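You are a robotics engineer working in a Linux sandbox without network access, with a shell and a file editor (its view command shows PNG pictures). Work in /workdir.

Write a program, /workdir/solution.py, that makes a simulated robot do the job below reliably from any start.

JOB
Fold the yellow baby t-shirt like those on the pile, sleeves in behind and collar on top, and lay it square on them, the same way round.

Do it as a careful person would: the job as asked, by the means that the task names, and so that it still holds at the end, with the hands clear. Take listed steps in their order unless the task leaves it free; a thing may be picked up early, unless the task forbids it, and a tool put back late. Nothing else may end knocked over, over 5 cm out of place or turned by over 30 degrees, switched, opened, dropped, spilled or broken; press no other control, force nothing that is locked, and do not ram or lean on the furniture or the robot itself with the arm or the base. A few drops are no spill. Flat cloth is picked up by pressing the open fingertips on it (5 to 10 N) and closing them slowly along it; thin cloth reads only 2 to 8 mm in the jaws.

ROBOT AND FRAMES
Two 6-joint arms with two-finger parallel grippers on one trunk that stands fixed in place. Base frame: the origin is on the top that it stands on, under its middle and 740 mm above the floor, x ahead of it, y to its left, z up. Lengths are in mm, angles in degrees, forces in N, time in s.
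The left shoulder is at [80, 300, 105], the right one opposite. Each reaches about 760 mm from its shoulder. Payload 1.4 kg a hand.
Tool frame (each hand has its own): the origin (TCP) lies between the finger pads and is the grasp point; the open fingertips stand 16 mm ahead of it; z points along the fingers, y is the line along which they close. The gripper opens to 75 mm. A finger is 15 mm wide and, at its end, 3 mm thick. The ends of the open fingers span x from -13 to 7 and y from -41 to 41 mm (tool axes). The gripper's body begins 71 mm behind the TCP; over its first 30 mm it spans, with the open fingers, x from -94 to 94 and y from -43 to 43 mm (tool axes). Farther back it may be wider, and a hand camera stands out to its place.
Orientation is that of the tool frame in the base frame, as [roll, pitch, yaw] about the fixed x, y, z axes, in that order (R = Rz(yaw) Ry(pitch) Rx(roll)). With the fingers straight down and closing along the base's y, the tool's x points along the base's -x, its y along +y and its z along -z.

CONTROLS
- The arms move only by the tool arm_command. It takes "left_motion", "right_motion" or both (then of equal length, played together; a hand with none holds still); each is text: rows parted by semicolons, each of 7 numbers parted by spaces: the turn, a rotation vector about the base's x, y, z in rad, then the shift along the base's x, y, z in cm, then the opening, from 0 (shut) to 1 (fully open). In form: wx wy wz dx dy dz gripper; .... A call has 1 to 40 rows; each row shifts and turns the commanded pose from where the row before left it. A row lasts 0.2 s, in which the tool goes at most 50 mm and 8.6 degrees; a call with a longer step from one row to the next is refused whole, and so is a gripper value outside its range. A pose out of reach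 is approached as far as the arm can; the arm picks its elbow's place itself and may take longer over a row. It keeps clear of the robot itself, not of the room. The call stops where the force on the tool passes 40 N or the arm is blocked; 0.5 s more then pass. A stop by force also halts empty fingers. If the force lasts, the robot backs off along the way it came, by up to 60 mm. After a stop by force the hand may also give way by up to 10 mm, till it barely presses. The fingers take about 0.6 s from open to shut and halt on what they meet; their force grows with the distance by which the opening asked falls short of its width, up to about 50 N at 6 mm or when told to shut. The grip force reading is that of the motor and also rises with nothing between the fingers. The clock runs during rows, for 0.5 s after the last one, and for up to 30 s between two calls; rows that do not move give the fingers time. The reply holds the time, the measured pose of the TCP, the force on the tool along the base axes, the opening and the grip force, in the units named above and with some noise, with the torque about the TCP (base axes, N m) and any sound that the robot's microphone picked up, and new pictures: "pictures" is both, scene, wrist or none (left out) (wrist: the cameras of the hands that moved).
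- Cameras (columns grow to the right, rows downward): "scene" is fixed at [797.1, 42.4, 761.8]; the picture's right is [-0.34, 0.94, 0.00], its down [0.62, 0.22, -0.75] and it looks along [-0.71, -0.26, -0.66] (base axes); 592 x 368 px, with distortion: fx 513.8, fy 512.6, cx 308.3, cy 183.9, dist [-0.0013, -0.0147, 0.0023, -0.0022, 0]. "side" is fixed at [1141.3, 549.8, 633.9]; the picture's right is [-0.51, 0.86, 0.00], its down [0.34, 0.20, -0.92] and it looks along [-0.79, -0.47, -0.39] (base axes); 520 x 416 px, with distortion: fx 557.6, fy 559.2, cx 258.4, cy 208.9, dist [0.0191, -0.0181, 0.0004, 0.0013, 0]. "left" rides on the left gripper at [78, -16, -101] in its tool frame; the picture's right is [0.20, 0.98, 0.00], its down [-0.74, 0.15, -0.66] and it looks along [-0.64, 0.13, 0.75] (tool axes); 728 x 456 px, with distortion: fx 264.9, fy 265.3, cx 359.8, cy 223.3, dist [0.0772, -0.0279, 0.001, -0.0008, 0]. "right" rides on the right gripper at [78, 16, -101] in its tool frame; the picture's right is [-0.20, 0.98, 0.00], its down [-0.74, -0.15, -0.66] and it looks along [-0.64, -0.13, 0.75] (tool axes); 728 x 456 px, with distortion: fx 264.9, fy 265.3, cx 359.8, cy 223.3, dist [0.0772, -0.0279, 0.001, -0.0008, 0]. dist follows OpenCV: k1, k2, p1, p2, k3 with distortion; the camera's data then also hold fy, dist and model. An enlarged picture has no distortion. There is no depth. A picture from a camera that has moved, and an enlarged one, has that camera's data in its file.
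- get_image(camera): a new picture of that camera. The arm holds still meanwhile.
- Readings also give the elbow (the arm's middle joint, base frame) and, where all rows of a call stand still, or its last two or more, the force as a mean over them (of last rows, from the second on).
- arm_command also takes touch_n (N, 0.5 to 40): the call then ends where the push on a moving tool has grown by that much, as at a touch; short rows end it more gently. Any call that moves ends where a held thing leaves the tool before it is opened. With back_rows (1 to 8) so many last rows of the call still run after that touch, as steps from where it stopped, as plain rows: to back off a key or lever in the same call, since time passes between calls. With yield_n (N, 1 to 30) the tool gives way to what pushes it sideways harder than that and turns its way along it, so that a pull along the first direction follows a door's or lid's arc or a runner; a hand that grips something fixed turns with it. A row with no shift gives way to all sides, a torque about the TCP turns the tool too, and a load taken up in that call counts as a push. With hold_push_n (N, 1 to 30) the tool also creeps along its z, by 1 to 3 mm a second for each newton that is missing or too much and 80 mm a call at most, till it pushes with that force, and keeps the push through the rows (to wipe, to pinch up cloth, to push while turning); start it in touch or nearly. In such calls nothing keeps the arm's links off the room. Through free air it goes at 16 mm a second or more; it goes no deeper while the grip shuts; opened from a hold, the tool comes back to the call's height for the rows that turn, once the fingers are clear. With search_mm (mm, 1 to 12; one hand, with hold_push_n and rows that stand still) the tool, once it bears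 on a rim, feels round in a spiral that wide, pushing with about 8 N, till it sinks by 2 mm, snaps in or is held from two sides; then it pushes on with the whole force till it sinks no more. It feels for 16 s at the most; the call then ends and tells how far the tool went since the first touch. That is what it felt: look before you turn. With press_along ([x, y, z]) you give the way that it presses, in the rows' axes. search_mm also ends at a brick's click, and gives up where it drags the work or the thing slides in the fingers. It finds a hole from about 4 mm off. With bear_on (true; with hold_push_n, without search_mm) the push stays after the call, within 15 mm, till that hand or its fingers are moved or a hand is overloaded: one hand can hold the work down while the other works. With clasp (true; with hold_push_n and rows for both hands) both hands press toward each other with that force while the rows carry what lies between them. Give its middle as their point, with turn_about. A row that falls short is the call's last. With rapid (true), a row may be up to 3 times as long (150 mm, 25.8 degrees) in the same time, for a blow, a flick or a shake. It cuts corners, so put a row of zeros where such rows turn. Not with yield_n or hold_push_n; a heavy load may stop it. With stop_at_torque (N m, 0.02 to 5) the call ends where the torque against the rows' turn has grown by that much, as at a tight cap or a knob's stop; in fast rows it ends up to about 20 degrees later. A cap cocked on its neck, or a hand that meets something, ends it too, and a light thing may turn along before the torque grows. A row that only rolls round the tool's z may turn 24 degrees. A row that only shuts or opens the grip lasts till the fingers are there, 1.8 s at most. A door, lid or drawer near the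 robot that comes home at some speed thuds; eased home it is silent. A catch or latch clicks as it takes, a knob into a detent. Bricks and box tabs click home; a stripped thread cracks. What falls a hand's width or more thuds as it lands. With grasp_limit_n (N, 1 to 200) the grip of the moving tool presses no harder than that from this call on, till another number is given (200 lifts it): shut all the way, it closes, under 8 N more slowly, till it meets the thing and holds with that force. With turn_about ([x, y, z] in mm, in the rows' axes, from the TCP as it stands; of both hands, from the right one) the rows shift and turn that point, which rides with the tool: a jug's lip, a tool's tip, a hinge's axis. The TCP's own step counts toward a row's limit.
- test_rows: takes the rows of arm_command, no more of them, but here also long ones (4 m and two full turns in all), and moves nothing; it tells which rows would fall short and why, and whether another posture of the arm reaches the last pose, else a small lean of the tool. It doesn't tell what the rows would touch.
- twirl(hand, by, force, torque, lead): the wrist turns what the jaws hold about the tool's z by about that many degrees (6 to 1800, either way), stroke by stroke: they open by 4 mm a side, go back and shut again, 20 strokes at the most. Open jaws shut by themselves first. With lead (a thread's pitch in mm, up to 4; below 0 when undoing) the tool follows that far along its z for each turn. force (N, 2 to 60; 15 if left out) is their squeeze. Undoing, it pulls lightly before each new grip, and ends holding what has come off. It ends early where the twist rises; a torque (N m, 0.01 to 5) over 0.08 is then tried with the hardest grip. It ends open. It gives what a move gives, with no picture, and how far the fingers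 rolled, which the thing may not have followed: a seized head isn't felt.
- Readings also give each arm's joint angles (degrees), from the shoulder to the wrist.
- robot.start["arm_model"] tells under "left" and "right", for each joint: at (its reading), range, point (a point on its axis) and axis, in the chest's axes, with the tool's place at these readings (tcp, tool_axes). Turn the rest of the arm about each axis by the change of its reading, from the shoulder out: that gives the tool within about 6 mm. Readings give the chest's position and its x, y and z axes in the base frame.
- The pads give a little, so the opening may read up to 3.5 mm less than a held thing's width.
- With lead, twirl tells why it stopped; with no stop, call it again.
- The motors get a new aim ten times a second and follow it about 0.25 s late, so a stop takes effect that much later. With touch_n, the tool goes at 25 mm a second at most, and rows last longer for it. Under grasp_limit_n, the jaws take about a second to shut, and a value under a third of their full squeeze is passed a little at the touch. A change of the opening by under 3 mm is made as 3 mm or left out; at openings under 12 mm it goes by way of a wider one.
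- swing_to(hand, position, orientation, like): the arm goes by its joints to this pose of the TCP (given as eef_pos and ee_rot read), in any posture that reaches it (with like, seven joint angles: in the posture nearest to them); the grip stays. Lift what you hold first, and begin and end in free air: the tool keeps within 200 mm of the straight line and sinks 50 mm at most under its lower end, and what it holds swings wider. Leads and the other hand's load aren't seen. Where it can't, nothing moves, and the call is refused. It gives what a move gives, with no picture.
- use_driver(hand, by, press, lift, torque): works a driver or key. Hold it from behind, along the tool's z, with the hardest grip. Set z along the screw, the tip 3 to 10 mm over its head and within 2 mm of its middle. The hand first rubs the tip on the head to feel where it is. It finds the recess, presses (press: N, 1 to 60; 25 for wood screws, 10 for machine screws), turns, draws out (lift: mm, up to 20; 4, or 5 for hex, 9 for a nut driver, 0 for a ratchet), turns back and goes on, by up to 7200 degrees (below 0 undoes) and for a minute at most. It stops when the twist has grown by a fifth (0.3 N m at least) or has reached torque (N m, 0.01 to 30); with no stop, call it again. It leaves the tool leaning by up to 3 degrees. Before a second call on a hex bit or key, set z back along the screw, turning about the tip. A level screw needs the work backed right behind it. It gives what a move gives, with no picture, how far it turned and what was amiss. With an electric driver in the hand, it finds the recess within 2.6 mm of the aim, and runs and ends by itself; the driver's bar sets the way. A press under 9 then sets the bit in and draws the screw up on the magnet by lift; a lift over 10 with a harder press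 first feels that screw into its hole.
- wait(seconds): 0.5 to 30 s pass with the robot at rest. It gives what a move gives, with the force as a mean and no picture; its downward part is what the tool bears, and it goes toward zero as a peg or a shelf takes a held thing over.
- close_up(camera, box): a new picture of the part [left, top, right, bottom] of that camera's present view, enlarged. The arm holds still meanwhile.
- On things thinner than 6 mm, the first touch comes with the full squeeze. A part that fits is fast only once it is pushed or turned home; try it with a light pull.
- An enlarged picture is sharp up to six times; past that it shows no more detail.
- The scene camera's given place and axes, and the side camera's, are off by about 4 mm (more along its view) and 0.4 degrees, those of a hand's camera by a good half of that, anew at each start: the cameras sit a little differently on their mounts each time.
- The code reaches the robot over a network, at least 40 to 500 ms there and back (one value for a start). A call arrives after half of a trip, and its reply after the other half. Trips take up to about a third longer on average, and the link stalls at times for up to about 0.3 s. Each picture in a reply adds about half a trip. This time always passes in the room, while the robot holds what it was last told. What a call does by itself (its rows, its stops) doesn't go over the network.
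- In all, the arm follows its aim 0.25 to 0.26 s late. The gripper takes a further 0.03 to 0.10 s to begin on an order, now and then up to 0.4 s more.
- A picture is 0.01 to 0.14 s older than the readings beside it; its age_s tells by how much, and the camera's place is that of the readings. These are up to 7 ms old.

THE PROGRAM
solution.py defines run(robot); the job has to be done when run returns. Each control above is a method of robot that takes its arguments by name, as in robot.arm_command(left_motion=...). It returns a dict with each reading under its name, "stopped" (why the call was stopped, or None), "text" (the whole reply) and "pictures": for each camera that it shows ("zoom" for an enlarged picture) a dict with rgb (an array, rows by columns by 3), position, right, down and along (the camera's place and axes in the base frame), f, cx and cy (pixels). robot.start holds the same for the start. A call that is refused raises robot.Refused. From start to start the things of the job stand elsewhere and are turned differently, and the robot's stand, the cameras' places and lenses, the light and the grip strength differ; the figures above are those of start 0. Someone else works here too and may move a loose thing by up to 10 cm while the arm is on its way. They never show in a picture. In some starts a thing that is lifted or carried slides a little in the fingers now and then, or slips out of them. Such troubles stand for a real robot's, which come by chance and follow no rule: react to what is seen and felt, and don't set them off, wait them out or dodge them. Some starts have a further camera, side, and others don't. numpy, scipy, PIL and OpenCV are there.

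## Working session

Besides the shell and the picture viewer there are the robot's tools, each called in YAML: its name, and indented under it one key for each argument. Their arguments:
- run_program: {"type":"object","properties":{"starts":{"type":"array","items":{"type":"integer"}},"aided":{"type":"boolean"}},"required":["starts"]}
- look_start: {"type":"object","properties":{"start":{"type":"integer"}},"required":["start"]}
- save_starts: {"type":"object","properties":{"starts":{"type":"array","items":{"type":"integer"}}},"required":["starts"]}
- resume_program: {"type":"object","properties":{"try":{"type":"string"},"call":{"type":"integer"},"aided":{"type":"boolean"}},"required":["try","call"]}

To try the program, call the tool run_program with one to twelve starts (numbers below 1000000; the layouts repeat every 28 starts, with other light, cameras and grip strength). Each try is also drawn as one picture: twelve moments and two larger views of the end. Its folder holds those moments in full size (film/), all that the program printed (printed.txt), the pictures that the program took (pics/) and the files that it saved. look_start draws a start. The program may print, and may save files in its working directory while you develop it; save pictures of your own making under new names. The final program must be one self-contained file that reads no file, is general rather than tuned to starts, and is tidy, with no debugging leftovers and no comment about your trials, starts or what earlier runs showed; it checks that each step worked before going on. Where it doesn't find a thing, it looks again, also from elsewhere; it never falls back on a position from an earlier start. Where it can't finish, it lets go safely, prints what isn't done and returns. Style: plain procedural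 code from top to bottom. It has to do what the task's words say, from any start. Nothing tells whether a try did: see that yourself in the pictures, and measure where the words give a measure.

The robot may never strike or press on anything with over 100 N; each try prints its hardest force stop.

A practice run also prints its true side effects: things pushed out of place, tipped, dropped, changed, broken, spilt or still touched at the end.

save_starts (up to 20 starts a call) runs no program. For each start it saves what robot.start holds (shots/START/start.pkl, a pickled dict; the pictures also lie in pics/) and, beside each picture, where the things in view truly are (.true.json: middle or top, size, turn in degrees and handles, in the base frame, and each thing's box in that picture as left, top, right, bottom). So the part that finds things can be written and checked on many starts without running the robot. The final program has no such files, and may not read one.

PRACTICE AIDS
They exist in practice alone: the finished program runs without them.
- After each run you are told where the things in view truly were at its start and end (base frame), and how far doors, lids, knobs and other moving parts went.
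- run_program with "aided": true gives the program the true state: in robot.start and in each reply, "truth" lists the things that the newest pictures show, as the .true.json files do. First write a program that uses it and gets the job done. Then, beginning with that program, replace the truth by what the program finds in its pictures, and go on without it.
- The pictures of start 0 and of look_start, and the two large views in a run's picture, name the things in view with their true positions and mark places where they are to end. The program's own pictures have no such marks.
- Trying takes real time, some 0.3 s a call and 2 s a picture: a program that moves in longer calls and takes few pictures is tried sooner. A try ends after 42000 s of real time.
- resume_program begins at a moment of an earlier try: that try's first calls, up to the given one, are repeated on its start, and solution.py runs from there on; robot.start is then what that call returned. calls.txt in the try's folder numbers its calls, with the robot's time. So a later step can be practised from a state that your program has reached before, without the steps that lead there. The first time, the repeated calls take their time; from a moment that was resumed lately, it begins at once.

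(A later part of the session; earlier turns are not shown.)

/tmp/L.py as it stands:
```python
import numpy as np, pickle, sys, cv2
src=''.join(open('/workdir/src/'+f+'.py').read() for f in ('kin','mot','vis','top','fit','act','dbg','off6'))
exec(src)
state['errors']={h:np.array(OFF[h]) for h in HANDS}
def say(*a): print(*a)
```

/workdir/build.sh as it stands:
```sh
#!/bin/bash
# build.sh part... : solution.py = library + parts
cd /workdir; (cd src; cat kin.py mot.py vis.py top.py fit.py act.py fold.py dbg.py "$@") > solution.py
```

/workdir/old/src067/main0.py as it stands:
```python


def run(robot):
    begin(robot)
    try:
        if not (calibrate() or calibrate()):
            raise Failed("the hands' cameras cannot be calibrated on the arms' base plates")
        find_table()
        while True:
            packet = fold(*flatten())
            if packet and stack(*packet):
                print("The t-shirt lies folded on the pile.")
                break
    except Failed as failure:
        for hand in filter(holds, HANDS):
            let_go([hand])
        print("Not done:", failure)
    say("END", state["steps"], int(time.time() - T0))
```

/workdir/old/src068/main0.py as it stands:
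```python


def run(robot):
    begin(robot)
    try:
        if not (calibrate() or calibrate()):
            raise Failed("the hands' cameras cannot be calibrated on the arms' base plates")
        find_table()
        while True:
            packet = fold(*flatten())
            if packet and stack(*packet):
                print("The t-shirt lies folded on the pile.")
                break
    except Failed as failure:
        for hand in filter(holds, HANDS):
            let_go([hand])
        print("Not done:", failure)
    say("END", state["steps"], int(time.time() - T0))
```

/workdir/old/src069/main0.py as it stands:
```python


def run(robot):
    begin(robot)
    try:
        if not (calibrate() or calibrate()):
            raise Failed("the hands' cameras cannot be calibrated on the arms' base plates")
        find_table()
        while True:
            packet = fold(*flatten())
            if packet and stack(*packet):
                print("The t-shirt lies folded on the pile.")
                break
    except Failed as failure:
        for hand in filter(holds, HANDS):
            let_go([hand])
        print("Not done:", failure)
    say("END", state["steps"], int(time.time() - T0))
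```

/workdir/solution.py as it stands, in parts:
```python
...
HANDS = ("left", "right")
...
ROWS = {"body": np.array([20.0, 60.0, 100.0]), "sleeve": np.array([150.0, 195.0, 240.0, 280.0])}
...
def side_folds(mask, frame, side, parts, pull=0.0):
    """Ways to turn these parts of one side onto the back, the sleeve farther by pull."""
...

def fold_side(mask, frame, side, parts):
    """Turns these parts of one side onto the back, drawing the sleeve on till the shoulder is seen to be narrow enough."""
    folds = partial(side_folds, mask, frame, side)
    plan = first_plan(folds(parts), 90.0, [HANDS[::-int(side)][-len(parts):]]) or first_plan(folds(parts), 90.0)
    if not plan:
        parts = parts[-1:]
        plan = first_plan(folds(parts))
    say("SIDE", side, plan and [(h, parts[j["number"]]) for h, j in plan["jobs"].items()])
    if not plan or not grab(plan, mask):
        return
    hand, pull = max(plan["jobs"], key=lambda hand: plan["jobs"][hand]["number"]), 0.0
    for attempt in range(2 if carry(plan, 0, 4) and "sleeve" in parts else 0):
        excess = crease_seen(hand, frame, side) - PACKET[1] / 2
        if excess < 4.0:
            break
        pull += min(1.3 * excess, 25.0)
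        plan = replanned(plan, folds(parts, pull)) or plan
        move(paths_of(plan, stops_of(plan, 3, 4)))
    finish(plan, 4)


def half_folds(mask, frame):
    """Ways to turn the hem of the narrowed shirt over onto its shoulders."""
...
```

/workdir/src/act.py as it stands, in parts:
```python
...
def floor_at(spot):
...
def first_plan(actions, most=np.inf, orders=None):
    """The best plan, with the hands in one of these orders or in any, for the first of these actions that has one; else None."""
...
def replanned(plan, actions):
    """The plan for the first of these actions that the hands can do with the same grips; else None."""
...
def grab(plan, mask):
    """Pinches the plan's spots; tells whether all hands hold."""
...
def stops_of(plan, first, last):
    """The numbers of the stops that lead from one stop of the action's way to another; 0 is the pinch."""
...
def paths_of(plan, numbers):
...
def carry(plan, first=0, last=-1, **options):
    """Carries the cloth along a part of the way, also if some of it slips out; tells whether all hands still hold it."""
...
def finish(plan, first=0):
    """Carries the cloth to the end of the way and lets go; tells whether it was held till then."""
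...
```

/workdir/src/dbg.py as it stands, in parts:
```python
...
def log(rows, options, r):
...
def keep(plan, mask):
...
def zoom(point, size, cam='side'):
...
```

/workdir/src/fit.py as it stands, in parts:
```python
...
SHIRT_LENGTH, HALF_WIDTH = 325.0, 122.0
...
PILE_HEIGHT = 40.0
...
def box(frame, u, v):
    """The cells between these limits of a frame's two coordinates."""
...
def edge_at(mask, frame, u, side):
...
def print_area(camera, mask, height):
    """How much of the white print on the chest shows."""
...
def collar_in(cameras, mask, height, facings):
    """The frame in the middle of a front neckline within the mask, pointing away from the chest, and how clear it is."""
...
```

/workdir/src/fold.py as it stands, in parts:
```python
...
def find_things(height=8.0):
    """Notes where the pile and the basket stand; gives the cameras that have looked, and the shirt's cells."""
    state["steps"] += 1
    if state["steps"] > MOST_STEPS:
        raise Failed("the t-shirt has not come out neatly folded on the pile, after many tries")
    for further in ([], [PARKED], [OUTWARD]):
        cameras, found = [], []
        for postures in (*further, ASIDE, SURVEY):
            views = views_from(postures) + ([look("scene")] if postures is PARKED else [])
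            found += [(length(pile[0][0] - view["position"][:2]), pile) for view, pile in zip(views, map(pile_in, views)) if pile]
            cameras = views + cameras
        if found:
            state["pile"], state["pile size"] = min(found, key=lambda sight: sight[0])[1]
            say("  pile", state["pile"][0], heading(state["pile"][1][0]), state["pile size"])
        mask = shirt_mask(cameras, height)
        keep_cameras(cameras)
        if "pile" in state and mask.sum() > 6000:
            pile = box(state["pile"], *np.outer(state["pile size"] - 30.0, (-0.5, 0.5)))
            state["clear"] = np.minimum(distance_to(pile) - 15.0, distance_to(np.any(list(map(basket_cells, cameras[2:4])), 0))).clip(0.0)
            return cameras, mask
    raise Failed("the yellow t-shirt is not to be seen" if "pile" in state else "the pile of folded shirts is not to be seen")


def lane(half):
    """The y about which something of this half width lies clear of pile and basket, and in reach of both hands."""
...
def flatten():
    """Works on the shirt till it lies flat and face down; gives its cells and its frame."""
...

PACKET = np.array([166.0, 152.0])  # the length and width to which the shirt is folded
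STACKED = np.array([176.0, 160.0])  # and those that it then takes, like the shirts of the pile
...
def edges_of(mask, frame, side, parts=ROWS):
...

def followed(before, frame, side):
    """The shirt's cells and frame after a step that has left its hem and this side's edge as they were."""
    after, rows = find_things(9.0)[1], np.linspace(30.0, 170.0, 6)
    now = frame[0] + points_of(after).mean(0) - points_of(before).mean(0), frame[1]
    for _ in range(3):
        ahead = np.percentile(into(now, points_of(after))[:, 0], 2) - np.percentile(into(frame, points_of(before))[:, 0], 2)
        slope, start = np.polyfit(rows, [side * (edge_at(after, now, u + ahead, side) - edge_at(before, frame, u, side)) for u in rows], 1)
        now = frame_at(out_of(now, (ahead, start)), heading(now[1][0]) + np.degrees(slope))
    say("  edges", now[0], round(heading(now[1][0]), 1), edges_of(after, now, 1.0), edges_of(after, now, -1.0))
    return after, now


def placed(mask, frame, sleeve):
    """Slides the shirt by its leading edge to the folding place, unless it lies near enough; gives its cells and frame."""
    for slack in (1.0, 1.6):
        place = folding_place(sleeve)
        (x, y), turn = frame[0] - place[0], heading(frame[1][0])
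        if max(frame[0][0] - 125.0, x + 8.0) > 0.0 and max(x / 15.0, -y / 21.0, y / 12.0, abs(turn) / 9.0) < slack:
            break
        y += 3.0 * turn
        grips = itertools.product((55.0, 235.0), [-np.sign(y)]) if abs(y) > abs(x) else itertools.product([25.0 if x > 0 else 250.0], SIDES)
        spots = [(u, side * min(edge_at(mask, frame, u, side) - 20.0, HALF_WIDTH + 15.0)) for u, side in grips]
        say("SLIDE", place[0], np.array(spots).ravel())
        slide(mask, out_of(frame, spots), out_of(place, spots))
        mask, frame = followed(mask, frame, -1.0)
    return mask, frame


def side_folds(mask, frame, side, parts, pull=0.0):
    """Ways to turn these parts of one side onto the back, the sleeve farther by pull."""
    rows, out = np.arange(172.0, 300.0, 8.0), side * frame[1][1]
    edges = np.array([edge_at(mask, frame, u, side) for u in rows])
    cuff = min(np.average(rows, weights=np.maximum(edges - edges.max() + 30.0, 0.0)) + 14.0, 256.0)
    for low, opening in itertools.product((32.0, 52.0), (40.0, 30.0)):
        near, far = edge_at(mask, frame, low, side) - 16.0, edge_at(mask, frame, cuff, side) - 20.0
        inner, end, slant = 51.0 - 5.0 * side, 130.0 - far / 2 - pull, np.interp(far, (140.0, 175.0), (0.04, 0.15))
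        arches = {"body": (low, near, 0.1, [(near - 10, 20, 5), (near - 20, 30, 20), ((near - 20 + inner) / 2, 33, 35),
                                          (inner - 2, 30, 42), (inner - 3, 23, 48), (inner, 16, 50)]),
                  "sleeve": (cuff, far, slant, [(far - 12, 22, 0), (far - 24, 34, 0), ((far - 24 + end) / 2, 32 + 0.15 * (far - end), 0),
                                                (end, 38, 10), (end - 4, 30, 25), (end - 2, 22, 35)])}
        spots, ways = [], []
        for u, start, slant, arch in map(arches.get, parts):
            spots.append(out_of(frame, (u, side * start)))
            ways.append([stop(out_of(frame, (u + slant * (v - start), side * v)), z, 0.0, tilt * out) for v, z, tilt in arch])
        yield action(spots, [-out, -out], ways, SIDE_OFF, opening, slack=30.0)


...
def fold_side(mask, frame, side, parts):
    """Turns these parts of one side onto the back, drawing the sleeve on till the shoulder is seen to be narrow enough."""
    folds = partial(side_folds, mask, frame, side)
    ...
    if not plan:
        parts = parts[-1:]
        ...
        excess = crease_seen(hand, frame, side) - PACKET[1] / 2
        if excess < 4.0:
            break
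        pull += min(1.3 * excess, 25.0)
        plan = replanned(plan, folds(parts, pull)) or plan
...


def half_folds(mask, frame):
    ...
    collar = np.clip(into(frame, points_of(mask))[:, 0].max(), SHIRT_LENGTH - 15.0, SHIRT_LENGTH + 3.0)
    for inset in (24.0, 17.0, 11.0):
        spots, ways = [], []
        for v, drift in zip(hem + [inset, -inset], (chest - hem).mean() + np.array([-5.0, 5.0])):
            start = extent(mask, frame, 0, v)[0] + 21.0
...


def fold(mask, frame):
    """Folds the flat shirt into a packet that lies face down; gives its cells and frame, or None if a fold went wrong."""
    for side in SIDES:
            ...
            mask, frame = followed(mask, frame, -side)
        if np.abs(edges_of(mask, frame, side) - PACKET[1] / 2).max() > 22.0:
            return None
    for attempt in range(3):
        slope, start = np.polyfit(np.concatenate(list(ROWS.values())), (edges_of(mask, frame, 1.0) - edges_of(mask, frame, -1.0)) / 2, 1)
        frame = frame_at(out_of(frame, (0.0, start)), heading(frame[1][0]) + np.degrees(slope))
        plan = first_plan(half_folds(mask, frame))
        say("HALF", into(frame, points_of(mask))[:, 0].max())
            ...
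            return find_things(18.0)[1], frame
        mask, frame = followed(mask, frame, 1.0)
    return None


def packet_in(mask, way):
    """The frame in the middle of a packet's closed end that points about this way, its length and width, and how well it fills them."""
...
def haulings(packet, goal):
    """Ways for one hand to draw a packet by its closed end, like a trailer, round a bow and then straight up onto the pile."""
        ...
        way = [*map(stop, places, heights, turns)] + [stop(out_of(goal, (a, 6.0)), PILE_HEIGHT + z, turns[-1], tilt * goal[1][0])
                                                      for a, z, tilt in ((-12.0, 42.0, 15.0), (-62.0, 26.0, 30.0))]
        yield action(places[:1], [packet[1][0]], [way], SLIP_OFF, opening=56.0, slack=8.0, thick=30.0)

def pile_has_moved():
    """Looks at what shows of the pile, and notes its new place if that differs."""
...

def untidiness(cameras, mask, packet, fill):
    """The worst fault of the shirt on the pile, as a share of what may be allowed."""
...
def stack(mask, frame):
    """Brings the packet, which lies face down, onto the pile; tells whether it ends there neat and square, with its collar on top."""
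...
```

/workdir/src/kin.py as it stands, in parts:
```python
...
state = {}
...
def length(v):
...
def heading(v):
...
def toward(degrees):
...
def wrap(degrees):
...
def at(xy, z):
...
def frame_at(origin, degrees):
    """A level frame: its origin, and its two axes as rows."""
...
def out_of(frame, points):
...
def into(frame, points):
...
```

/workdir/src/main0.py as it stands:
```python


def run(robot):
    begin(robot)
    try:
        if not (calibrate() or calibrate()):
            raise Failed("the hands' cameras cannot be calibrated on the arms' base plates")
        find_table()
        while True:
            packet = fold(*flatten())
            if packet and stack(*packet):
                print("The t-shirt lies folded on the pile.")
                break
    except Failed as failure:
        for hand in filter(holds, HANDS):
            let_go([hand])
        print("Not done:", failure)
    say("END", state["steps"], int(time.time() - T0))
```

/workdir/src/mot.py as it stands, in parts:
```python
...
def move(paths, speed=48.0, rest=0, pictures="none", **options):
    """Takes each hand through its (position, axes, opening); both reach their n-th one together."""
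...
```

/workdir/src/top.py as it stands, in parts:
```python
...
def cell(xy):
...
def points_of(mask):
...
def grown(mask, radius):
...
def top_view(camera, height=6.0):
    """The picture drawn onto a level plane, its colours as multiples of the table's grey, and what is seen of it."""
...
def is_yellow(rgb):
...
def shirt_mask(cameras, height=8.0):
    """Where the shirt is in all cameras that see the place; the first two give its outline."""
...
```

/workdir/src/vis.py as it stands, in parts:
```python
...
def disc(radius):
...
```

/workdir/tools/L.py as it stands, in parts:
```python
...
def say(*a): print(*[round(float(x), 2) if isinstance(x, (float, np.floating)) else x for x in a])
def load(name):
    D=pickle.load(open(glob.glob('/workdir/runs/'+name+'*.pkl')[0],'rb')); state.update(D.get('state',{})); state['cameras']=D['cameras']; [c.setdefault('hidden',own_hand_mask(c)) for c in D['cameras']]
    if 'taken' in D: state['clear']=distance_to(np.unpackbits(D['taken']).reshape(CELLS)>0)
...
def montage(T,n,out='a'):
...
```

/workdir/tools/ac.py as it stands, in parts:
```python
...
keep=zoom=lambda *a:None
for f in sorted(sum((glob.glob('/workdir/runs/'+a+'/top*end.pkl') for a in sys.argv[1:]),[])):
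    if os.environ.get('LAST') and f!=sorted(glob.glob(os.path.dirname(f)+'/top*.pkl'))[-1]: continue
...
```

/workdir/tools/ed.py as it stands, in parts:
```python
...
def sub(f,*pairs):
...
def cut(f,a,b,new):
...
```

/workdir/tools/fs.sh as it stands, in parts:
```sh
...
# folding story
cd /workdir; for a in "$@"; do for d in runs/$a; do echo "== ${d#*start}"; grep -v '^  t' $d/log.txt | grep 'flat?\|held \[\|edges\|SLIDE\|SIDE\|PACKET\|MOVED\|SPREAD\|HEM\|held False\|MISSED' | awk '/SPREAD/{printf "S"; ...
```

View /workdir/view/a.png

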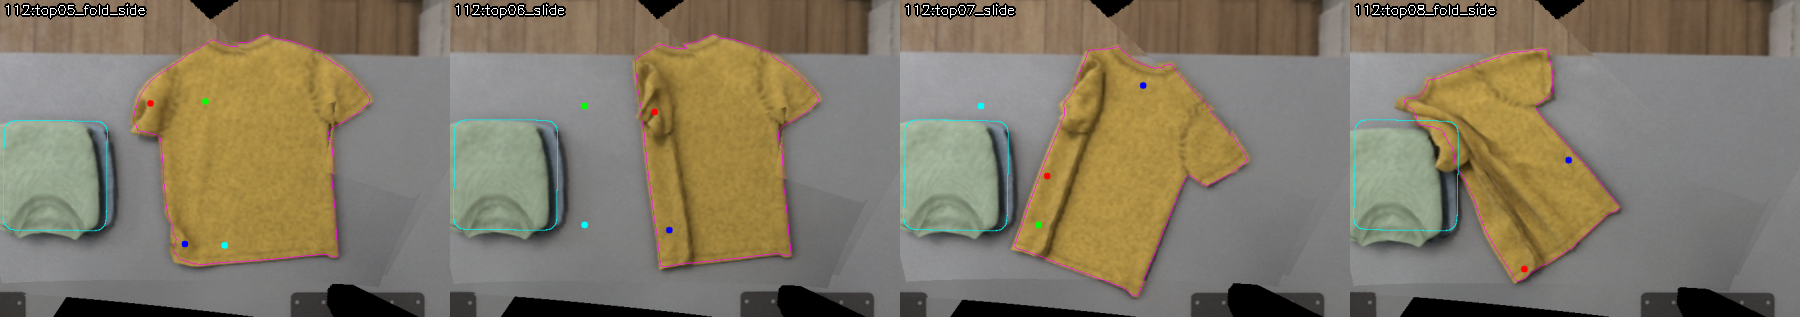

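```bash
cd /workdir; sed -n 1,60p src/kin.py; cat tools/ed.py; python3 - <<'E'
exec(open('/workdir/tools/ed.py').read())
cut('fold','def followed(','def placed(','''def followed(before, frame, side):
    """The shirt's cells and frame after a step that has left its hem and this side's edge as they were."""
    after, rows, own = find_things(9.0)[1], np.linspace(30.0, 170.0, 6), into(frame, points_of(before))
    edges, points, fits = [edge_at(before, frame, u, side) for u in rows], points_of(after), []
    for way in heading(frame[1][0]) + np.array([0.0, -20.0, 20.0]):
        now = frame_at(out_of(frame_at(points.mean(0), way), -own.mean(0)), way)
        for _ in range(3):
            ahead = np.percentile(into(now, points)[:, 0], 2) - np.percentile(own[:, 0], 2)
            slope, start = np.polyfit(rows, side * np.subtract([edge_at(after, now, u + ahead, side) for u in rows], edges), 1)
            now = frame_at(out_of(now, (ahead, start)), heading(now[1][0]) + heading((1.0, slope)))
        fits.append((before[cell(out_of(frame, into(now, points)))].mean(), now))
    overlap, now = max(fits, key=lambda fit: fit[0])
    say("  edges", now[0], round(heading(now[1][0]), 1), edges_of(after, now, 1.0), edges_of(after, now, -1.0), overlap)
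    if overlap < 0.85:
        raise Rumpled
    return after, now


''')
sub('fold','inner, end, slant = 51.0 - 5.0 * side, 130.0 - far / 2 - pull, np.interp(far, (140.0, 175.0), (0.04, 0.15))','inner, end = 39.0 - 6.0 * side, 140.0 + 8.0 * side - 0.6 * far - pull',
 '"sleeve": (cuff, far, slant, [','"sleeve": (cuff, far, 0.05, [',
 'if excess < 4.0:','if excess < 3.0:','min(1.3 * excess, 25.0)','min(1.6 * excess, 28.0)',
 'PACKET = np.array([166.0, 152.0])','PACKET = np.array([166.0, 146.0])','(-62.0, 26.0, 30.0)','(-56.0, 26.0, 30.0)',
 'edge_at(mask, frame, u, side) - 20.0, HALF_WIDTH + 15.0','edge_at(mask, frame, u, side) - 24.0, HALF_WIDTH + 15.0')
E
cat > /tmp/t.py <<'E'
exec(open('/workdir/tools/L.py').read())
class Rumpled(Exception): pass
import time
b=shirt_mask(load('069_start112/top06')['cameras'],9.); a=shirt_mask(load('069_start112/top07')['cameras'],9.); c=shirt_mask(load('069_start112/top08')['cameras'],9.)
find_things=lambda h:(0,a); t=time.time(); f=followed(b,frame_at((144,-154),7.2),-1.)[1]; print(time.time()-t)
find_things=lambda h:(0,c)
try: followed(a,f,-1.)
except Rumpled: print('rumpled')
E
python3 /tmp/t.py
```

```text
"""Folds the yellow baby t-shirt and lays it on the pile."""
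import itertools
from functools import partial

import cv2
import numpy as np
from scipy import ndimage
from scipy.interpolate import CubicHermiteSpline
from scipy.linalg import block_diag
from scipy.optimize import least_squares, minimize
from scipy.spatial.transform import Rotation

HANDS = ("left", "right")
SIDE = {"left": 1.0, "right": -1.0}
OTHER = {"left": "right", "right": "left"}
UP = np.array([0.0, 0.0, 1.0])
CORNER = np.array([-60.0, -740.0])  # cell (0, 0) of the table's map; a cell is 1 mm, rows run along x
CELLS = (700, 1200)
state = {}


class Failed(Exception):
    """The job cannot be finished."""


# ---------------------------------------------------------------- geometry

def rot(axis, degrees):
    angle = np.radians(degrees)
    i = "xyz".index(axis)
    j, k = (i + 1) % 3, (i + 2) % 3
    matrix = np.zeros(np.shape(angle) + (3, 3))
    matrix[..., i, i] = 1.0
    matrix[..., j, j] = matrix[..., k, k] = np.cos(angle)
    matrix[..., k, j], matrix[..., j, k] = np.sin(angle), -np.sin(angle)
    return matrix


def length(v):
    return np.linalg.norm(v, axis=-1)


def unit(v):
    return np.asarray(v, float) / np.maximum(length(v), 1e-9)[..., None]


def heading(v):
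    return np.degrees(np.arctan2(np.asarray(v)[..., 1], np.asarray(v)[..., 0]))


def toward(degrees):
    return np.stack([np.cos(np.radians(degrees)), np.sin(np.radians(degrees))], -1)


def wrap(degrees):
    return (degrees + 180.0) % 360.0 - 180.0


def at(xy, z):
    return np.array([xy[0], xy[1], z], float)
import os; os.chdir('/workdir')
def sub(f,*pairs):
    s=open('src/'+f.replace('.py','')+'.py').read()
    for a,b in zip(pairs[::2],pairs[1::2]):
        assert s.count(a)==1,(f,a,s.count(a)); s=s.replace(a,b)
    open('src/'+f.replace('.py','')+'.py','w').write(s)
def cut(f,a,b,new):
    s=open('src/'+f.replace('.py','')+'.py').read(); i=s.index(a); j=s.index(b,i) if b else len(s); open('src/'+f.replace('.py','')+'.py','w').write(s[:i]+new+s[j:])
  edges [138.  -7.] -20.3 [79. 80. 80. 79. 77. 80. 77.] [123. 124. 125. 126. 171. 204. 160.] 0.97
0.15068531036376953
  edges [138. -37.] 17.9 [ 40.  49.  53.  57.  62.  76. 101.] [ 99. 146. 131. 110.  89. 109. 119.] 0.95
```

```bash
cd /workdir; python3 - <<'E'
exec(open('/workdir/tools/ed.py').read())
sub('kin','''    """The job cannot be finished."""
''','''    """The job cannot be finished."""


class Rumpled(Exception):
    """The shirt has to be spread out and folded anew."""
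''')
sub('fold','''        for _ in range(3):
            ahead = np.percentile(into(now, points)[:, 0], 2) - np.percentile(own[:, 0], 2)
            slope, start = np.polyfit(rows, side * np.subtract([edge_at(after, now, u + ahead, side) for u in rows], edges), 1)
''','''        for _ in range(4):
            ahead = np.percentile(into(now, points)[:, 0], 2) - np.percentile(own[:, 0], 2)
            aside = side * np.subtract([edge_at(after, now, u + ahead, side) for u in rows], edges)
            slope, start = np.polyfit(rows, aside, 1)
'''.replace('aside','off'),
'''        fits.append((before[cell(out_of(frame, into(now, points)))].mean(), now))
    overlap, now = max(fits, key=lambda fit: fit[0])
''','''        fits.append((off.std() + 100.0 * (~before[cell(out_of(frame, into(now, points)))]).mean(), now))
    misfit, now = min(fits, key=lambda fit: fit[0])
''','-1.0), overlap)','-1.0), misfit)','if overlap < 0.85:','if misfit > 16.0:')
E
python3 /tmp/t.py
cat > tools/wr.py <<'E'
# wrinkle measure on all results
exec(open('/workdir/tools/L.py').read())
import multiprocessing as mp
H=112
def job(f):
    D=load(f[14:-4]); m=shirt_mask(D['cameras'],58.); mid=points_of(m).mean(0)
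    if not floor_at(mid) or m.sum()>36000: return
    pile=state['pile']; collar,clear=collar_in(D['cameras'],m&box(pile,(0,150),(-150,150)),65.,heading(pile[1][0])+np.array([-15.,0,15]))
    q=cell(pile[0]); crop=lambda a:np.pad(a,((H,H),(H,H))+((0,0),)*(a.ndim-2))[q[0]:q[0]+2*H,q[1]:q[1]+2*H]
    return dict(name=f.split('start')[1][:-8].replace('top',''),m=crop(m),views=[(crop(top_view(c,70.)[0]).astype(np.float32),crop(top_view(c,70.)[1]),c['position']-at(mid,70),c['grey']) for c in D['cameras']],collar=(collar[0]-pile[0]+H,collar[1]),clear=clear,truth=state.get('truth'),pile=pile)
R=[r for r in mp.Pool(2).map(job,sorted(sum((glob.glob('/workdir/runs/'+a+'/top*end.pkl') for a in sys.argv[1:]),[]))) if r]
pickle.dump(R,open('/tmp/wr.pkl','wb')); print(len(R))
E
time python3 tools/wr.py '066*' '068*' '069*'
```

```text
  edges [138.  -7.] -20.3 [79. 80. 80. 79. 77. 80. 77.] [123. 124. 125. 126. 171. 204. 160.] 4.37
0.18851733207702637
  edges [144. -58.] 31.1 [55. 56. 53. 45. 45. 34. 60.] [136. 130. 124. 115. 106. 154. 161.] 17.37
rumpled
50
real	0m14.212s
user	0m24.035s
sys	0m1.002s
```

```bash
cd /workdir; cat > tools/wr2.py <<'E'
exec(open('/workdir/tools/L.py').read())
R=pickle.load(open('/tmp/wr.pkl','rb')); T=[]
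for r in R:
    m=r['m']; inner=grown(m,-12)&(length(np.stack(np.indices(m.shape),-1)-r['collar'][0])>62); out=[]
    for rgb,seen,p,g in r['views']:
        light=cv2.GaussianBlur(np.log(rgb[...,:2].sum(2)),(0,0),2.0)
        zone=inner&grown(is_yellow(rgb)&seen,-8)
        light=np.where(is_yellow(rgb),light,np.median(light[m]))
        deep=cv2.morphologyEx(light,cv2.MORPH_BLACKHAT,disc(10))*zone
        out.append((length(p[:2])+(m&~seen).sum()/10,np.maximum(deep-0.06,0).sum(),rgb,deep,(m&~seen).sum()))
    d,s,rgb,deep,_=min(out,key=lambda o:o[0])
    im=np.clip(rgb*140,0,255).astype(np.uint8); e=(deep>0.06); im[e&~grown(e,-1)]=(255,0,0)
    im=np.pad(im[::-1,::-1],((28,0),(0,0),(0,0))).copy()
    cv2.putText(im,'%s z%d'%(r['name'],r['truth']['top_z']-40),(3,12),0,0.45,(255,255,255),1); cv2.putText(im,'%d | '%s+' '.join('%d'%o[1] for o in out if o[4]<3000),(3,26),0,0.45,(255,255,0),1); T.append((s,im))
T=[t[1] for t in sorted(T,key=lambda t:t[0])]; montage(T,9)
E
python3 tools/wr2.py
```

```text
(no output)
```

View /workdir/view/a.png

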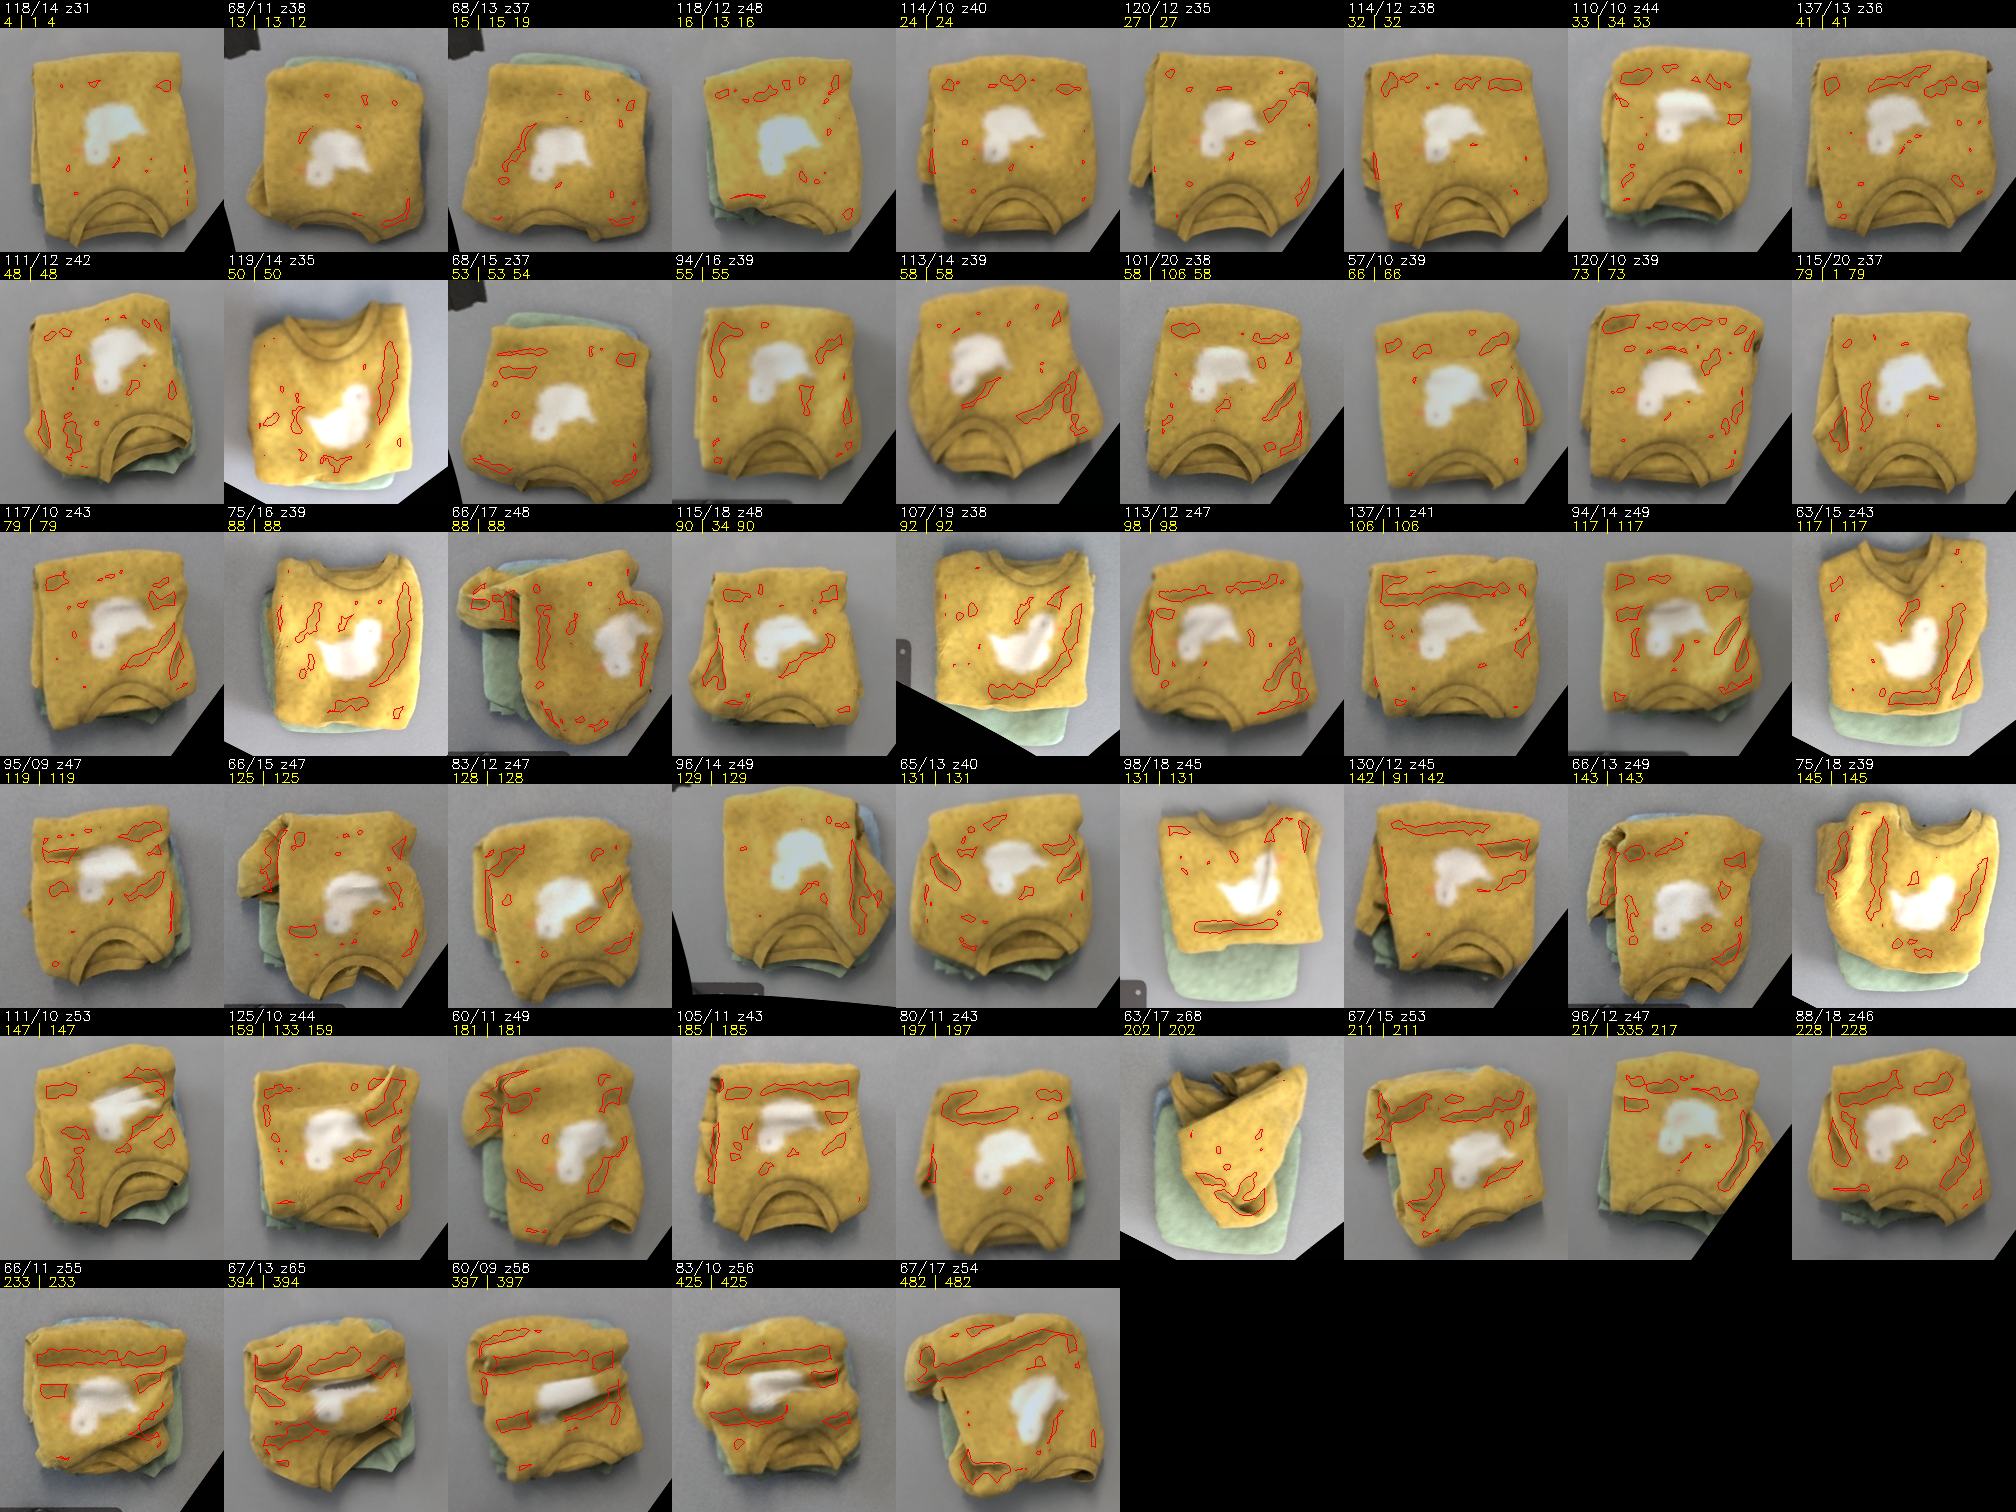

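```bash
cd /workdir; python3 - <<'E'
exec(open('/workdir/tools/ed.py').read())
cut('fold','def untidiness(',None,'''def creases(camera, mask, collar, height):
    """The area, weighed by their darkness, of the grooves in the top of the folded shirt, but for its collar and print."""
    rgb, seen = top_view(camera, height)
    yellow, light = is_yellow(rgb), cv2.GaussianBlur(np.log(rgb[..., :2].sum(2)), (0, 0), 2.0)
    depth = cv2.morphologyEx(np.where(yellow, light, np.median(light[mask])), cv2.MORPH_BLACKHAT, disc(10))
    points = points_of(grown(mask, -12) & grown(yellow & seen, -8))
    return np.maximum(depth[cell(points[length(points - collar[0]) > 62.0])] - 0.06, 0.0).sum()


def untidiness(cameras, mask, packet, fill):
    """The worst fault of the shirt on the pile, as a share of what may be allowed."""
    pile, points, top = (out_of(state["pile"], (5.0, 0.0)), state["pile"][1]), points_of(mask), PILE_HEIGHT + 25.0
    nearest = min(cameras, key=lambda camera: length(camera["position"][:2] - pile[0]) + (mask & ~top_view(camera, top)[1]).sum() / 10.0)
    front = mask & box(pile, (0.0, 150.0), (-150.0, 150.0))
    collar, clear = collar_in(cameras, front if front.any() else mask, top, heading(pile[1][0]) + np.array([-15.0, 0.0, 15.0]))
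    beyond = np.percentile(into(pile, points), [0.2, 99.8], axis=0) * [[-1.0], [1.0]] - STACKED / 2
    own = into((points.mean(0), packet[1]), points)
    faults = {"overhang": beyond.max() / 14.0,
              "shortfall": -beyond.min() / 22.0,
              "size": np.abs(beyond.sum(0) - 2.0).max() / 20.0,
              "gaps in the outline": (1.0 - fill) / 0.18,
              "turn": abs(wrap(heading(packet[1][0]) - heading(pile[1][0]))) / 11.0,
              "part sticking out": (np.percentile(np.abs(own), 99.8, axis=0) - np.sqrt(3.0) * own.std(0) - 3.0).max() / 10.0,
              "collar hidden": (1.1 - clear) / 0.65,
              "collar aside": abs(into(packet, out_of(collar, (-35.0, 0.0)))[1]) / 21.0,
              "print hidden": 3.0 - max(print_area(camera, grown(mask, -12), top) for camera in cameras) / 1000.0,
              "creases": creases(nearest, mask, collar, top + 5.0) / 130.0}
    say("RESULT", beyond.T.ravel(), "faults", np.array(list(faults.values())) * 100)
    keep(None, mask)
    zoom(at(points_of(mask).mean(0), 50), 200)
    return max(faults.values())


def stack(mask, frame):
    """Brings the packet, which lies face down, onto the pile, and lays it again till it is neat and square there, collar on top."""
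    packet, size, fill = packet_in(mask, heading(frame[1][0]))
    long, face_down, floor = max(size[0], SHIRT_LENGTH - 4.0 - into(frame, packet[0])[0]), True, 0.0
    for good_enough in (0.6, 0.8, 1.0, 1.0):
        say("PACKET", packet[0], heading(packet[1][0]), size, long, fill)
        if fill < 0.78 or (np.abs(size - (PACKET + STACKED) / 2) > (35.0, 24.0)).any():
            break
        ways = partial(turnings, mask, packet, long, face_down)
        plan = direct = first_plan(ways(state["pile"]), 180.0) or first_plan(ways(state["pile"]))
        if not plan and not floor:
            plan = first_plan(ways(frame_at((310.0, lane(110.0)), 165.0)) if face_down else haulings(packet, state["pile"]))
        if not plan:
            say("NO STACK PLAN")
            break
        way, place = heading(packet[1][0]), packet[0]
        if grab(plan, mask):
            if carry(plan, 0, 3, rest=2) and direct and pile_has_moved():
                plan = replanned(plan, ways(state["pile"])) or plan
                move(paths_of(plan, stops_of(plan, 2, 3)[-1:]), rest=3)
            carry(plan, 3, 7, speed=149.5 if len(plan["jobs"]) == 2 else 48.0)
            finish(plan, 7)
            job = next(iter(plan["jobs"].values()))
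            way, place, face_down = way + job["stops"][-1, 3] + 180.0 * face_down, job["end"], False
        floor = floor_at(place + 50.0 * toward(way))
        cameras, mask = find_things(floor + 18.0)
        packet, size, fill = packet_in(mask, way)
        long = long if face_down else max(size[0] - 8.0, long - 5.0)
        allowed = min(0.85 + state["steps"] / 300.0, good_enough if direct and size[1] < STACKED[1] + 8.0 else 1.0)
        if floor and untidiness(cameras, mask, packet, fill) < allowed:
            return
    raise Rumpled
''')
sub('fold','''gives its cells and frame, or None if a fold went wrong."""''','''gives its cells and frame."""''',
'''.max() > 22.0:
            return None
''','''.max() > 22.0:
            raise Rumpled
''','''        mask, frame = followed(mask, frame, 1.0)
    return None
''','''        mask, frame = followed(mask, frame, 1.0)
    raise Rumpled
''','for inset in (24.0, 17.0, 11.0):','for inset in (24.0, 19.0, 14.0, 9.0):','np.array([-5.0, 5.0])','np.array([-3.0, 3.0])')
sub('main0','''            packet = fold(*flatten())
            if packet and stack(*packet):
                print("The t-shirt lies folded on the pile.")
                break
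''','''            with suppress(Rumpled):
                stack(*fold(*flatten()))
                break
        print("The t-shirt lies folded on the pile.")
''','except Failed as failure:','except (Failed, robot.Refused) as failure:')
sub('kin','import itertools\n','import itertools\nfrom contextlib import suppress\n')
E
cat tools/hf.py; sed -n 60,190p src/kin.py
```

```text
exec(open('/workdir/tools/feas.py').read())
for p in [p for p in PILES if p[2]<0]:
  setup(p)
  for dh in (-10,0,10):
    g=frame_at((310.0, lane(110.0)), 165.0+dh); mask=box(g,(-90,90),(-80,80)); packet,size,fill=packet_in(mask,165.)
    plan=first_plan(haulings(packet,state['pile']))
    if plan:
        for h,j in plan['jobs'].items():
            P,A=plan['routes'][h]; m=j['marks']; y=A[:,:,1]*np.sign(A[PINCH,:2,1]@j['inward']); tw=wrap(heading(y)-heading(j['inward'])-j['stops'][:,3])
            print(p[0],h,round(plan['cost']),tw[m],j['stops'][-1,3].round())
    else: print(p[0],None)
def wrap(degrees):
    return (degrees + 180.0) % 360.0 - 180.0


def at(xy, z):
    return np.array([xy[0], xy[1], z], float)


def turn_between(a, b):
    return Rotation.from_matrix(b @ a.T).as_rotvec()


def frame_at(origin, degrees):
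    """A level frame: its origin, and its two axes as rows."""
    return np.asarray(origin, float), toward(np.array([degrees, degrees + 90.0]))


def out_of(frame, points):
    return frame[0] + np.asarray(points, float) @ frame[1]


def into(frame, points):
    return (np.asarray(points, float) - frame[0]) @ frame[1].T


# ---------------------------------------------------------------- the arms

UPPER_ARM, FOREARM, WRIST, HAND = 264.0, 252.2, 73.3, np.array([42.5, 0.0, 167.2])
JOINT_LOW = np.array([-145.0, -85.0, 8.0, -72.0, -85.0, -115.0])
JOINT_HIGH = np.array([145.0, 115.0, 158.0, 99.5, 85.0, 115.0])
FINGERTIPS = np.array([-3.0, 0.0, 16.0])  # the middle between them, in the tool's frame
HAND_BALLS = np.array([(-14, 0, -11, 14), (-52, 38, -70, 12), (-52, -38, -70, 12), (-88, 42, -100, 14), (-90, -36, -78, 14),
                       (-80, 0, -88, 18), (-4, 34, -62, 12), (-4, -34, -62, 12), (88, -20, -112, 19), (35, -12, -112, 12),
                       (-45, 0, -95, 40), (-45, 0, -150, 37), (-47, 0, -195, 37)], float)
MAST = np.linspace([0.0, 0.0, 20.0], [0.0, 0.0, 740.0], 19), np.r_[68.0, 52.0, np.full(17, 27.0)]
THINGS_HEIGHT = 48.0
FARTHEST = 575.0  # unless the table is seen to end, a wall may stand beyond this
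# How an arm and its camera differ from what the readings tell, and the usual sizes of these errors.
JOINT_OFFSETS, FOOT_SHIFT, CAMERA_TURN, CAMERA_SHIFT = slice(0, 6), slice(6, 9), slice(9, 12), slice(12, 15)
USUAL_ERRORS = np.array([0.5, 1.0, 1.0, 4.0, 2.0, 4.0, 15.0, 5.0, 5.0, 0.3, 0.3, 0.3, 3.0, 3.0, 3.0])


def arm_base(hand):
    return np.array([60.0, 300.0 * SIDE[hand], 105.0]) + state["errors"][hand][FOOT_SHIFT]


def bearing(hand, point):
    return heading(np.asarray(point)[..., :2] - arm_base(hand)[:2])


def tool_axes(yaw, tilt=(0.0, 0.0)):
    """Fingers down and turned by yaw, then tilted toward the level vector tilt by its length in degrees."""
    way = heading(tilt)
    return rot("z", way) @ rot("y", -length(tilt)) @ rot("z", yaw - way) @ np.diag([-1.0, 1.0, -1.0])


def joints_for(hand, p, axes):
    """Joint angles (between the links) of poses, and their margins to the limits in degrees."""
    c = p - axes @ HAND - arm_base(hand)
    azimuth = heading(c)
    local = rot("z", -azimuth) @ axes
    sideways = np.degrees(np.arcsin(np.clip(local[..., 1, 2], -1, 1)))
    pitch = np.degrees(np.arctan2(local[..., 0, 2], local[..., 2, 2])) % 360.0
    roll = heading((rot("x", sideways) @ rot("y", -pitch) @ local)[..., 0])
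    r = length(c[..., :2]) - 20.0 - WRIST * np.sin(np.radians(pitch))
    z = c[..., 2] - WRIST * np.cos(np.radians(pitch))
    span = np.hypot(r, z)
    bend = np.arccos(np.clip((span ** 2 - UPPER_ARM ** 2 - FOREARM ** 2) / (2 * UPPER_ARM * FOREARM), -1, 1))
    shoulder = np.degrees(np.arctan2(r, z) - np.arctan2(FOREARM * np.sin(bend), UPPER_ARM + FOREARM * np.cos(bend)))
    bend = np.degrees(bend)
    q = np.stack([azimuth, shoulder, bend, pitch - shoulder - bend, sideways, roll], -1)
    read = q - state["errors"][hand][JOINT_OFFSETS]
    spare = (UPPER_ARM + FOREARM - span[..., None]) / 2.0 - 4.0
    return q, np.concatenate([np.minimum(read - JOINT_LOW, JOINT_HIGH - read), spare], -1)


def arm_points(hand, q):
    """Shoulder, elbow, wrist, hand's root and TCP, and the tool's axes, at these joint angles."""
    plane, pitches = rot("z", q[..., 0]), np.cumsum(q[..., 1:4], -1)
    points = [arm_base(hand) + plane[..., 0] * 20.0]
    for i, link in enumerate((UPPER_ARM, FOREARM, WRIST)):
        points.append(points[-1] + link * (plane @ rot("y", pitches[..., i]))[..., 2])
    axes = plane @ rot("y", pitches[..., 2]) @ rot("x", -q[..., 4]) @ rot("z", q[..., 5])
    return np.stack(points + [points[-1] + axes @ HAND], -2), axes


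def arm_balls(hand, q):
    """Centres and radii of balls that cover an arm: 9 up to the elbow, 8 from there to the wrist, then the hand's."""
    points, axes = arm_points(hand, q)
    shoulder, elbow, wrist, root, tcp = np.moveaxis(points, -2, 0)
    plane = rot("z", q[..., 0])
    foot = np.broadcast_to(arm_base(hand) - 90.0 * UP, shoulder.shape)
    bracket = wrist - 240.0 * (plane @ rot("y", q[..., 1:3].sum(-1) + 13.0))[..., 2]
    motor = root - 72.0 * (plane @ rot("y", q[..., 1:4].sum(-1)))[..., 0]
    links = [np.linspace(a, b, count, axis=-2) for a, b, count in (
        (foot, (foot + shoulder) / 2, 2), (shoulder, elbow, 7), (bracket, wrist, 7), (motor, motor, 1))]
    own = tcp[..., None, :] + (HAND_BALLS[:, :3] * [1.0, SIDE[hand], 1.0]) @ np.swapaxes(axes, -1, -2)
    radii = np.r_[45.0, 48.0, 60.0, np.full(5, 44.0), 58.0, 56.0, np.full(5, 42.0), 52.0, 46.0, HAND_BALLS[:, 3]]
    return np.concatenate(links + [own], -2), radii


def gaps(a, b):
    """How far each ball of a is from the nearest one of b."""
    squares = (a[0] ** 2).sum(-1)[..., None] + (b[0] ** 2).sum(-1)[..., None, :] - 2.0 * a[0] @ np.swapaxes(b[0], -1, -2)
    return (np.sqrt(np.abs(squares)) - b[1]).min(-1) - a[1]


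def clear_of_things(points):
    """How far these points are from the pile and the basket."""
    level = ndimage.map_coordinates(state["clear"], np.moveaxis(points[..., :2] - CORNER, -1, 0), order=1, mode="nearest")
    return np.hypot(level, np.maximum(points[..., 2] - THINGS_HEIGHT, 0.0))


def room_for(hand, p, axes):
    """How freely the arm holds these poses (its joints' margins, its gaps to itself and to the room), and its balls."""
    q, margins = joints_for(hand, p, axes)
    centres, radii = arm_balls(hand, q)
    own = gaps((centres[..., 17:, :], radii[17:]), (centres[..., :7, :], radii[:7])).min(-1)
    mast = gaps((centres[..., 8:, :], radii[8:]), MAST).min(-1)
    body = centres[..., 18:, :]
    table = (np.min([body[..., 2], state["farthest"] - body[..., 0], clear_of_things(body)], 0) - radii[18:]).min(-1)
    return np.concatenate([margins, np.stack([own - 10.0, mast, table], -1) / 2.0 - 5.0], -1), (centres, radii)


def tcp_for(tips, axes, opening=0.0):
    """The TCP that puts the fingertips' middle over these points, and the lowest tip at their height."""
    p = tips - axes @ FINGERTIPS
    p[..., 2] += 10.0 * np.abs(axes[..., 2, 0]) + (opening / 2.0 + 2.0) * np.abs(axes[..., 2, 1])
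    return p
```

```bash
cd /workdir; cat > tools/ff.py <<'E'
# feasibility of side and half folds on saved states
exec(open('/workdir/tools/L.py').read())
import re, multiprocessing as mp
def job(d):
    out=[]; L=open(d+'/log.txt').read().split('\n')
    for i,l in enumerate(L):
        g=re.match(r'  edges \[ *(-?\d+)\. +(-?\d+)\.\] (\S+)',l)
        if g: frame=frame_at((float(g[1]),float(g[2])),float(g[3]))
        if l.startswith('SIDE'): side=float(l.split()[1])
        if l.startswith('KEPT') and l.split()[1].endswith(('fold_side','fold')):
            D=load(d[14:]+'/'+l.split()[1]); m=shirt_mask(D['cameras'],9.)
            if 'side' in l.split()[1]:
                p=first_plan(side_folds(m,frame,side,list(ROWS)),np.inf,[HANDS[::-int(side)]]); q=p and replanned(p,side_folds(m,frame,side,list(ROWS),28.))
                out.append('%s %d>%s/%s'%('LR'[side<0],D['plan']['cost'],p and round(p['cost']),q and round(q['cost'])))
            else:
                p=first_plan(half_folds(box(frame,(0,150),(-64,64))|box(frame,(150,322),(-73,73)),frame))
                out.append('H %d>%s gap %s'%(D['plan']['cost'],p and round(p['cost']),p and round(length(p['jobs']['left']['spot']-p['jobs']['right']['spot']))))
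    return d[-3:]+' '+'; '.join(out)
for o in mp.Pool(2).map(job,sorted(glob.glob('/workdir/runs/'+sys.argv[1]))): print(o)
E
time python3 tools/ff.py '069*'; python3 tools/ac.py '069*'; ./build.sh main0.py; python3 -m pyflakes solution.py 2>&1 | head
```

```text
112 L 47>50/68; R 3>125/133; R 16>16/22; R 48>17/18
113 L 31>30/50; R 16>18/29; H 49>190 gap 80; L 24>22/30
114 L 24>22/43; R 28>29/53; H 58>70 gap 80; L 35>26/46; R 26>36/36; H 48>78 gap 80
115 L 50>49/96; R 21>23/35; H 54>72 gap 80
117 L 22>25/34; R 26>29/40; H 54>45 gap 80
118 L 26>25/36; R 23>27/32; H 53>201 gap 80
119 L 30>29/42; R 32>28/46; H 62>58 gap 80
120 L 34>30/58; R 27>31/40; H 37>31 gap 90; L 33>36/41; R 23>30/37
125 L 22>22/29; R 23>34/31; H 46>66 gap 80
130 L 54>59/82; R 33>42/43; H 64>203 gap 80
131 L 18>20/21; R 27>23/45; H 45>59 gap 80; L 22>19/29; R 23>22/37
137 L 22>23/27; R 25>36/33; H 31>31 gap 90
16
python3.13: No module named pyflakes
real	2m30.213s
user	4m55.950s
sys	0m0.708s
```

```bash
cd /workdir; python3 - <<'E'
exec(open('/workdir/tools/ed.py').read())
sub('fold','for inset in (24.0, 19.0, 14.0, 9.0):','for inset in (22.0, 17.0, 11.0):','plan = first_plan(half_folds(mask, frame))','plan = first_plan(half_folds(mask, frame), 90.0) or first_plan(half_folds(mask, frame))')
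E
./build.sh main0.py; python3 -c "import solution"; cp -r src old/src070
```

```text
(no output)
```

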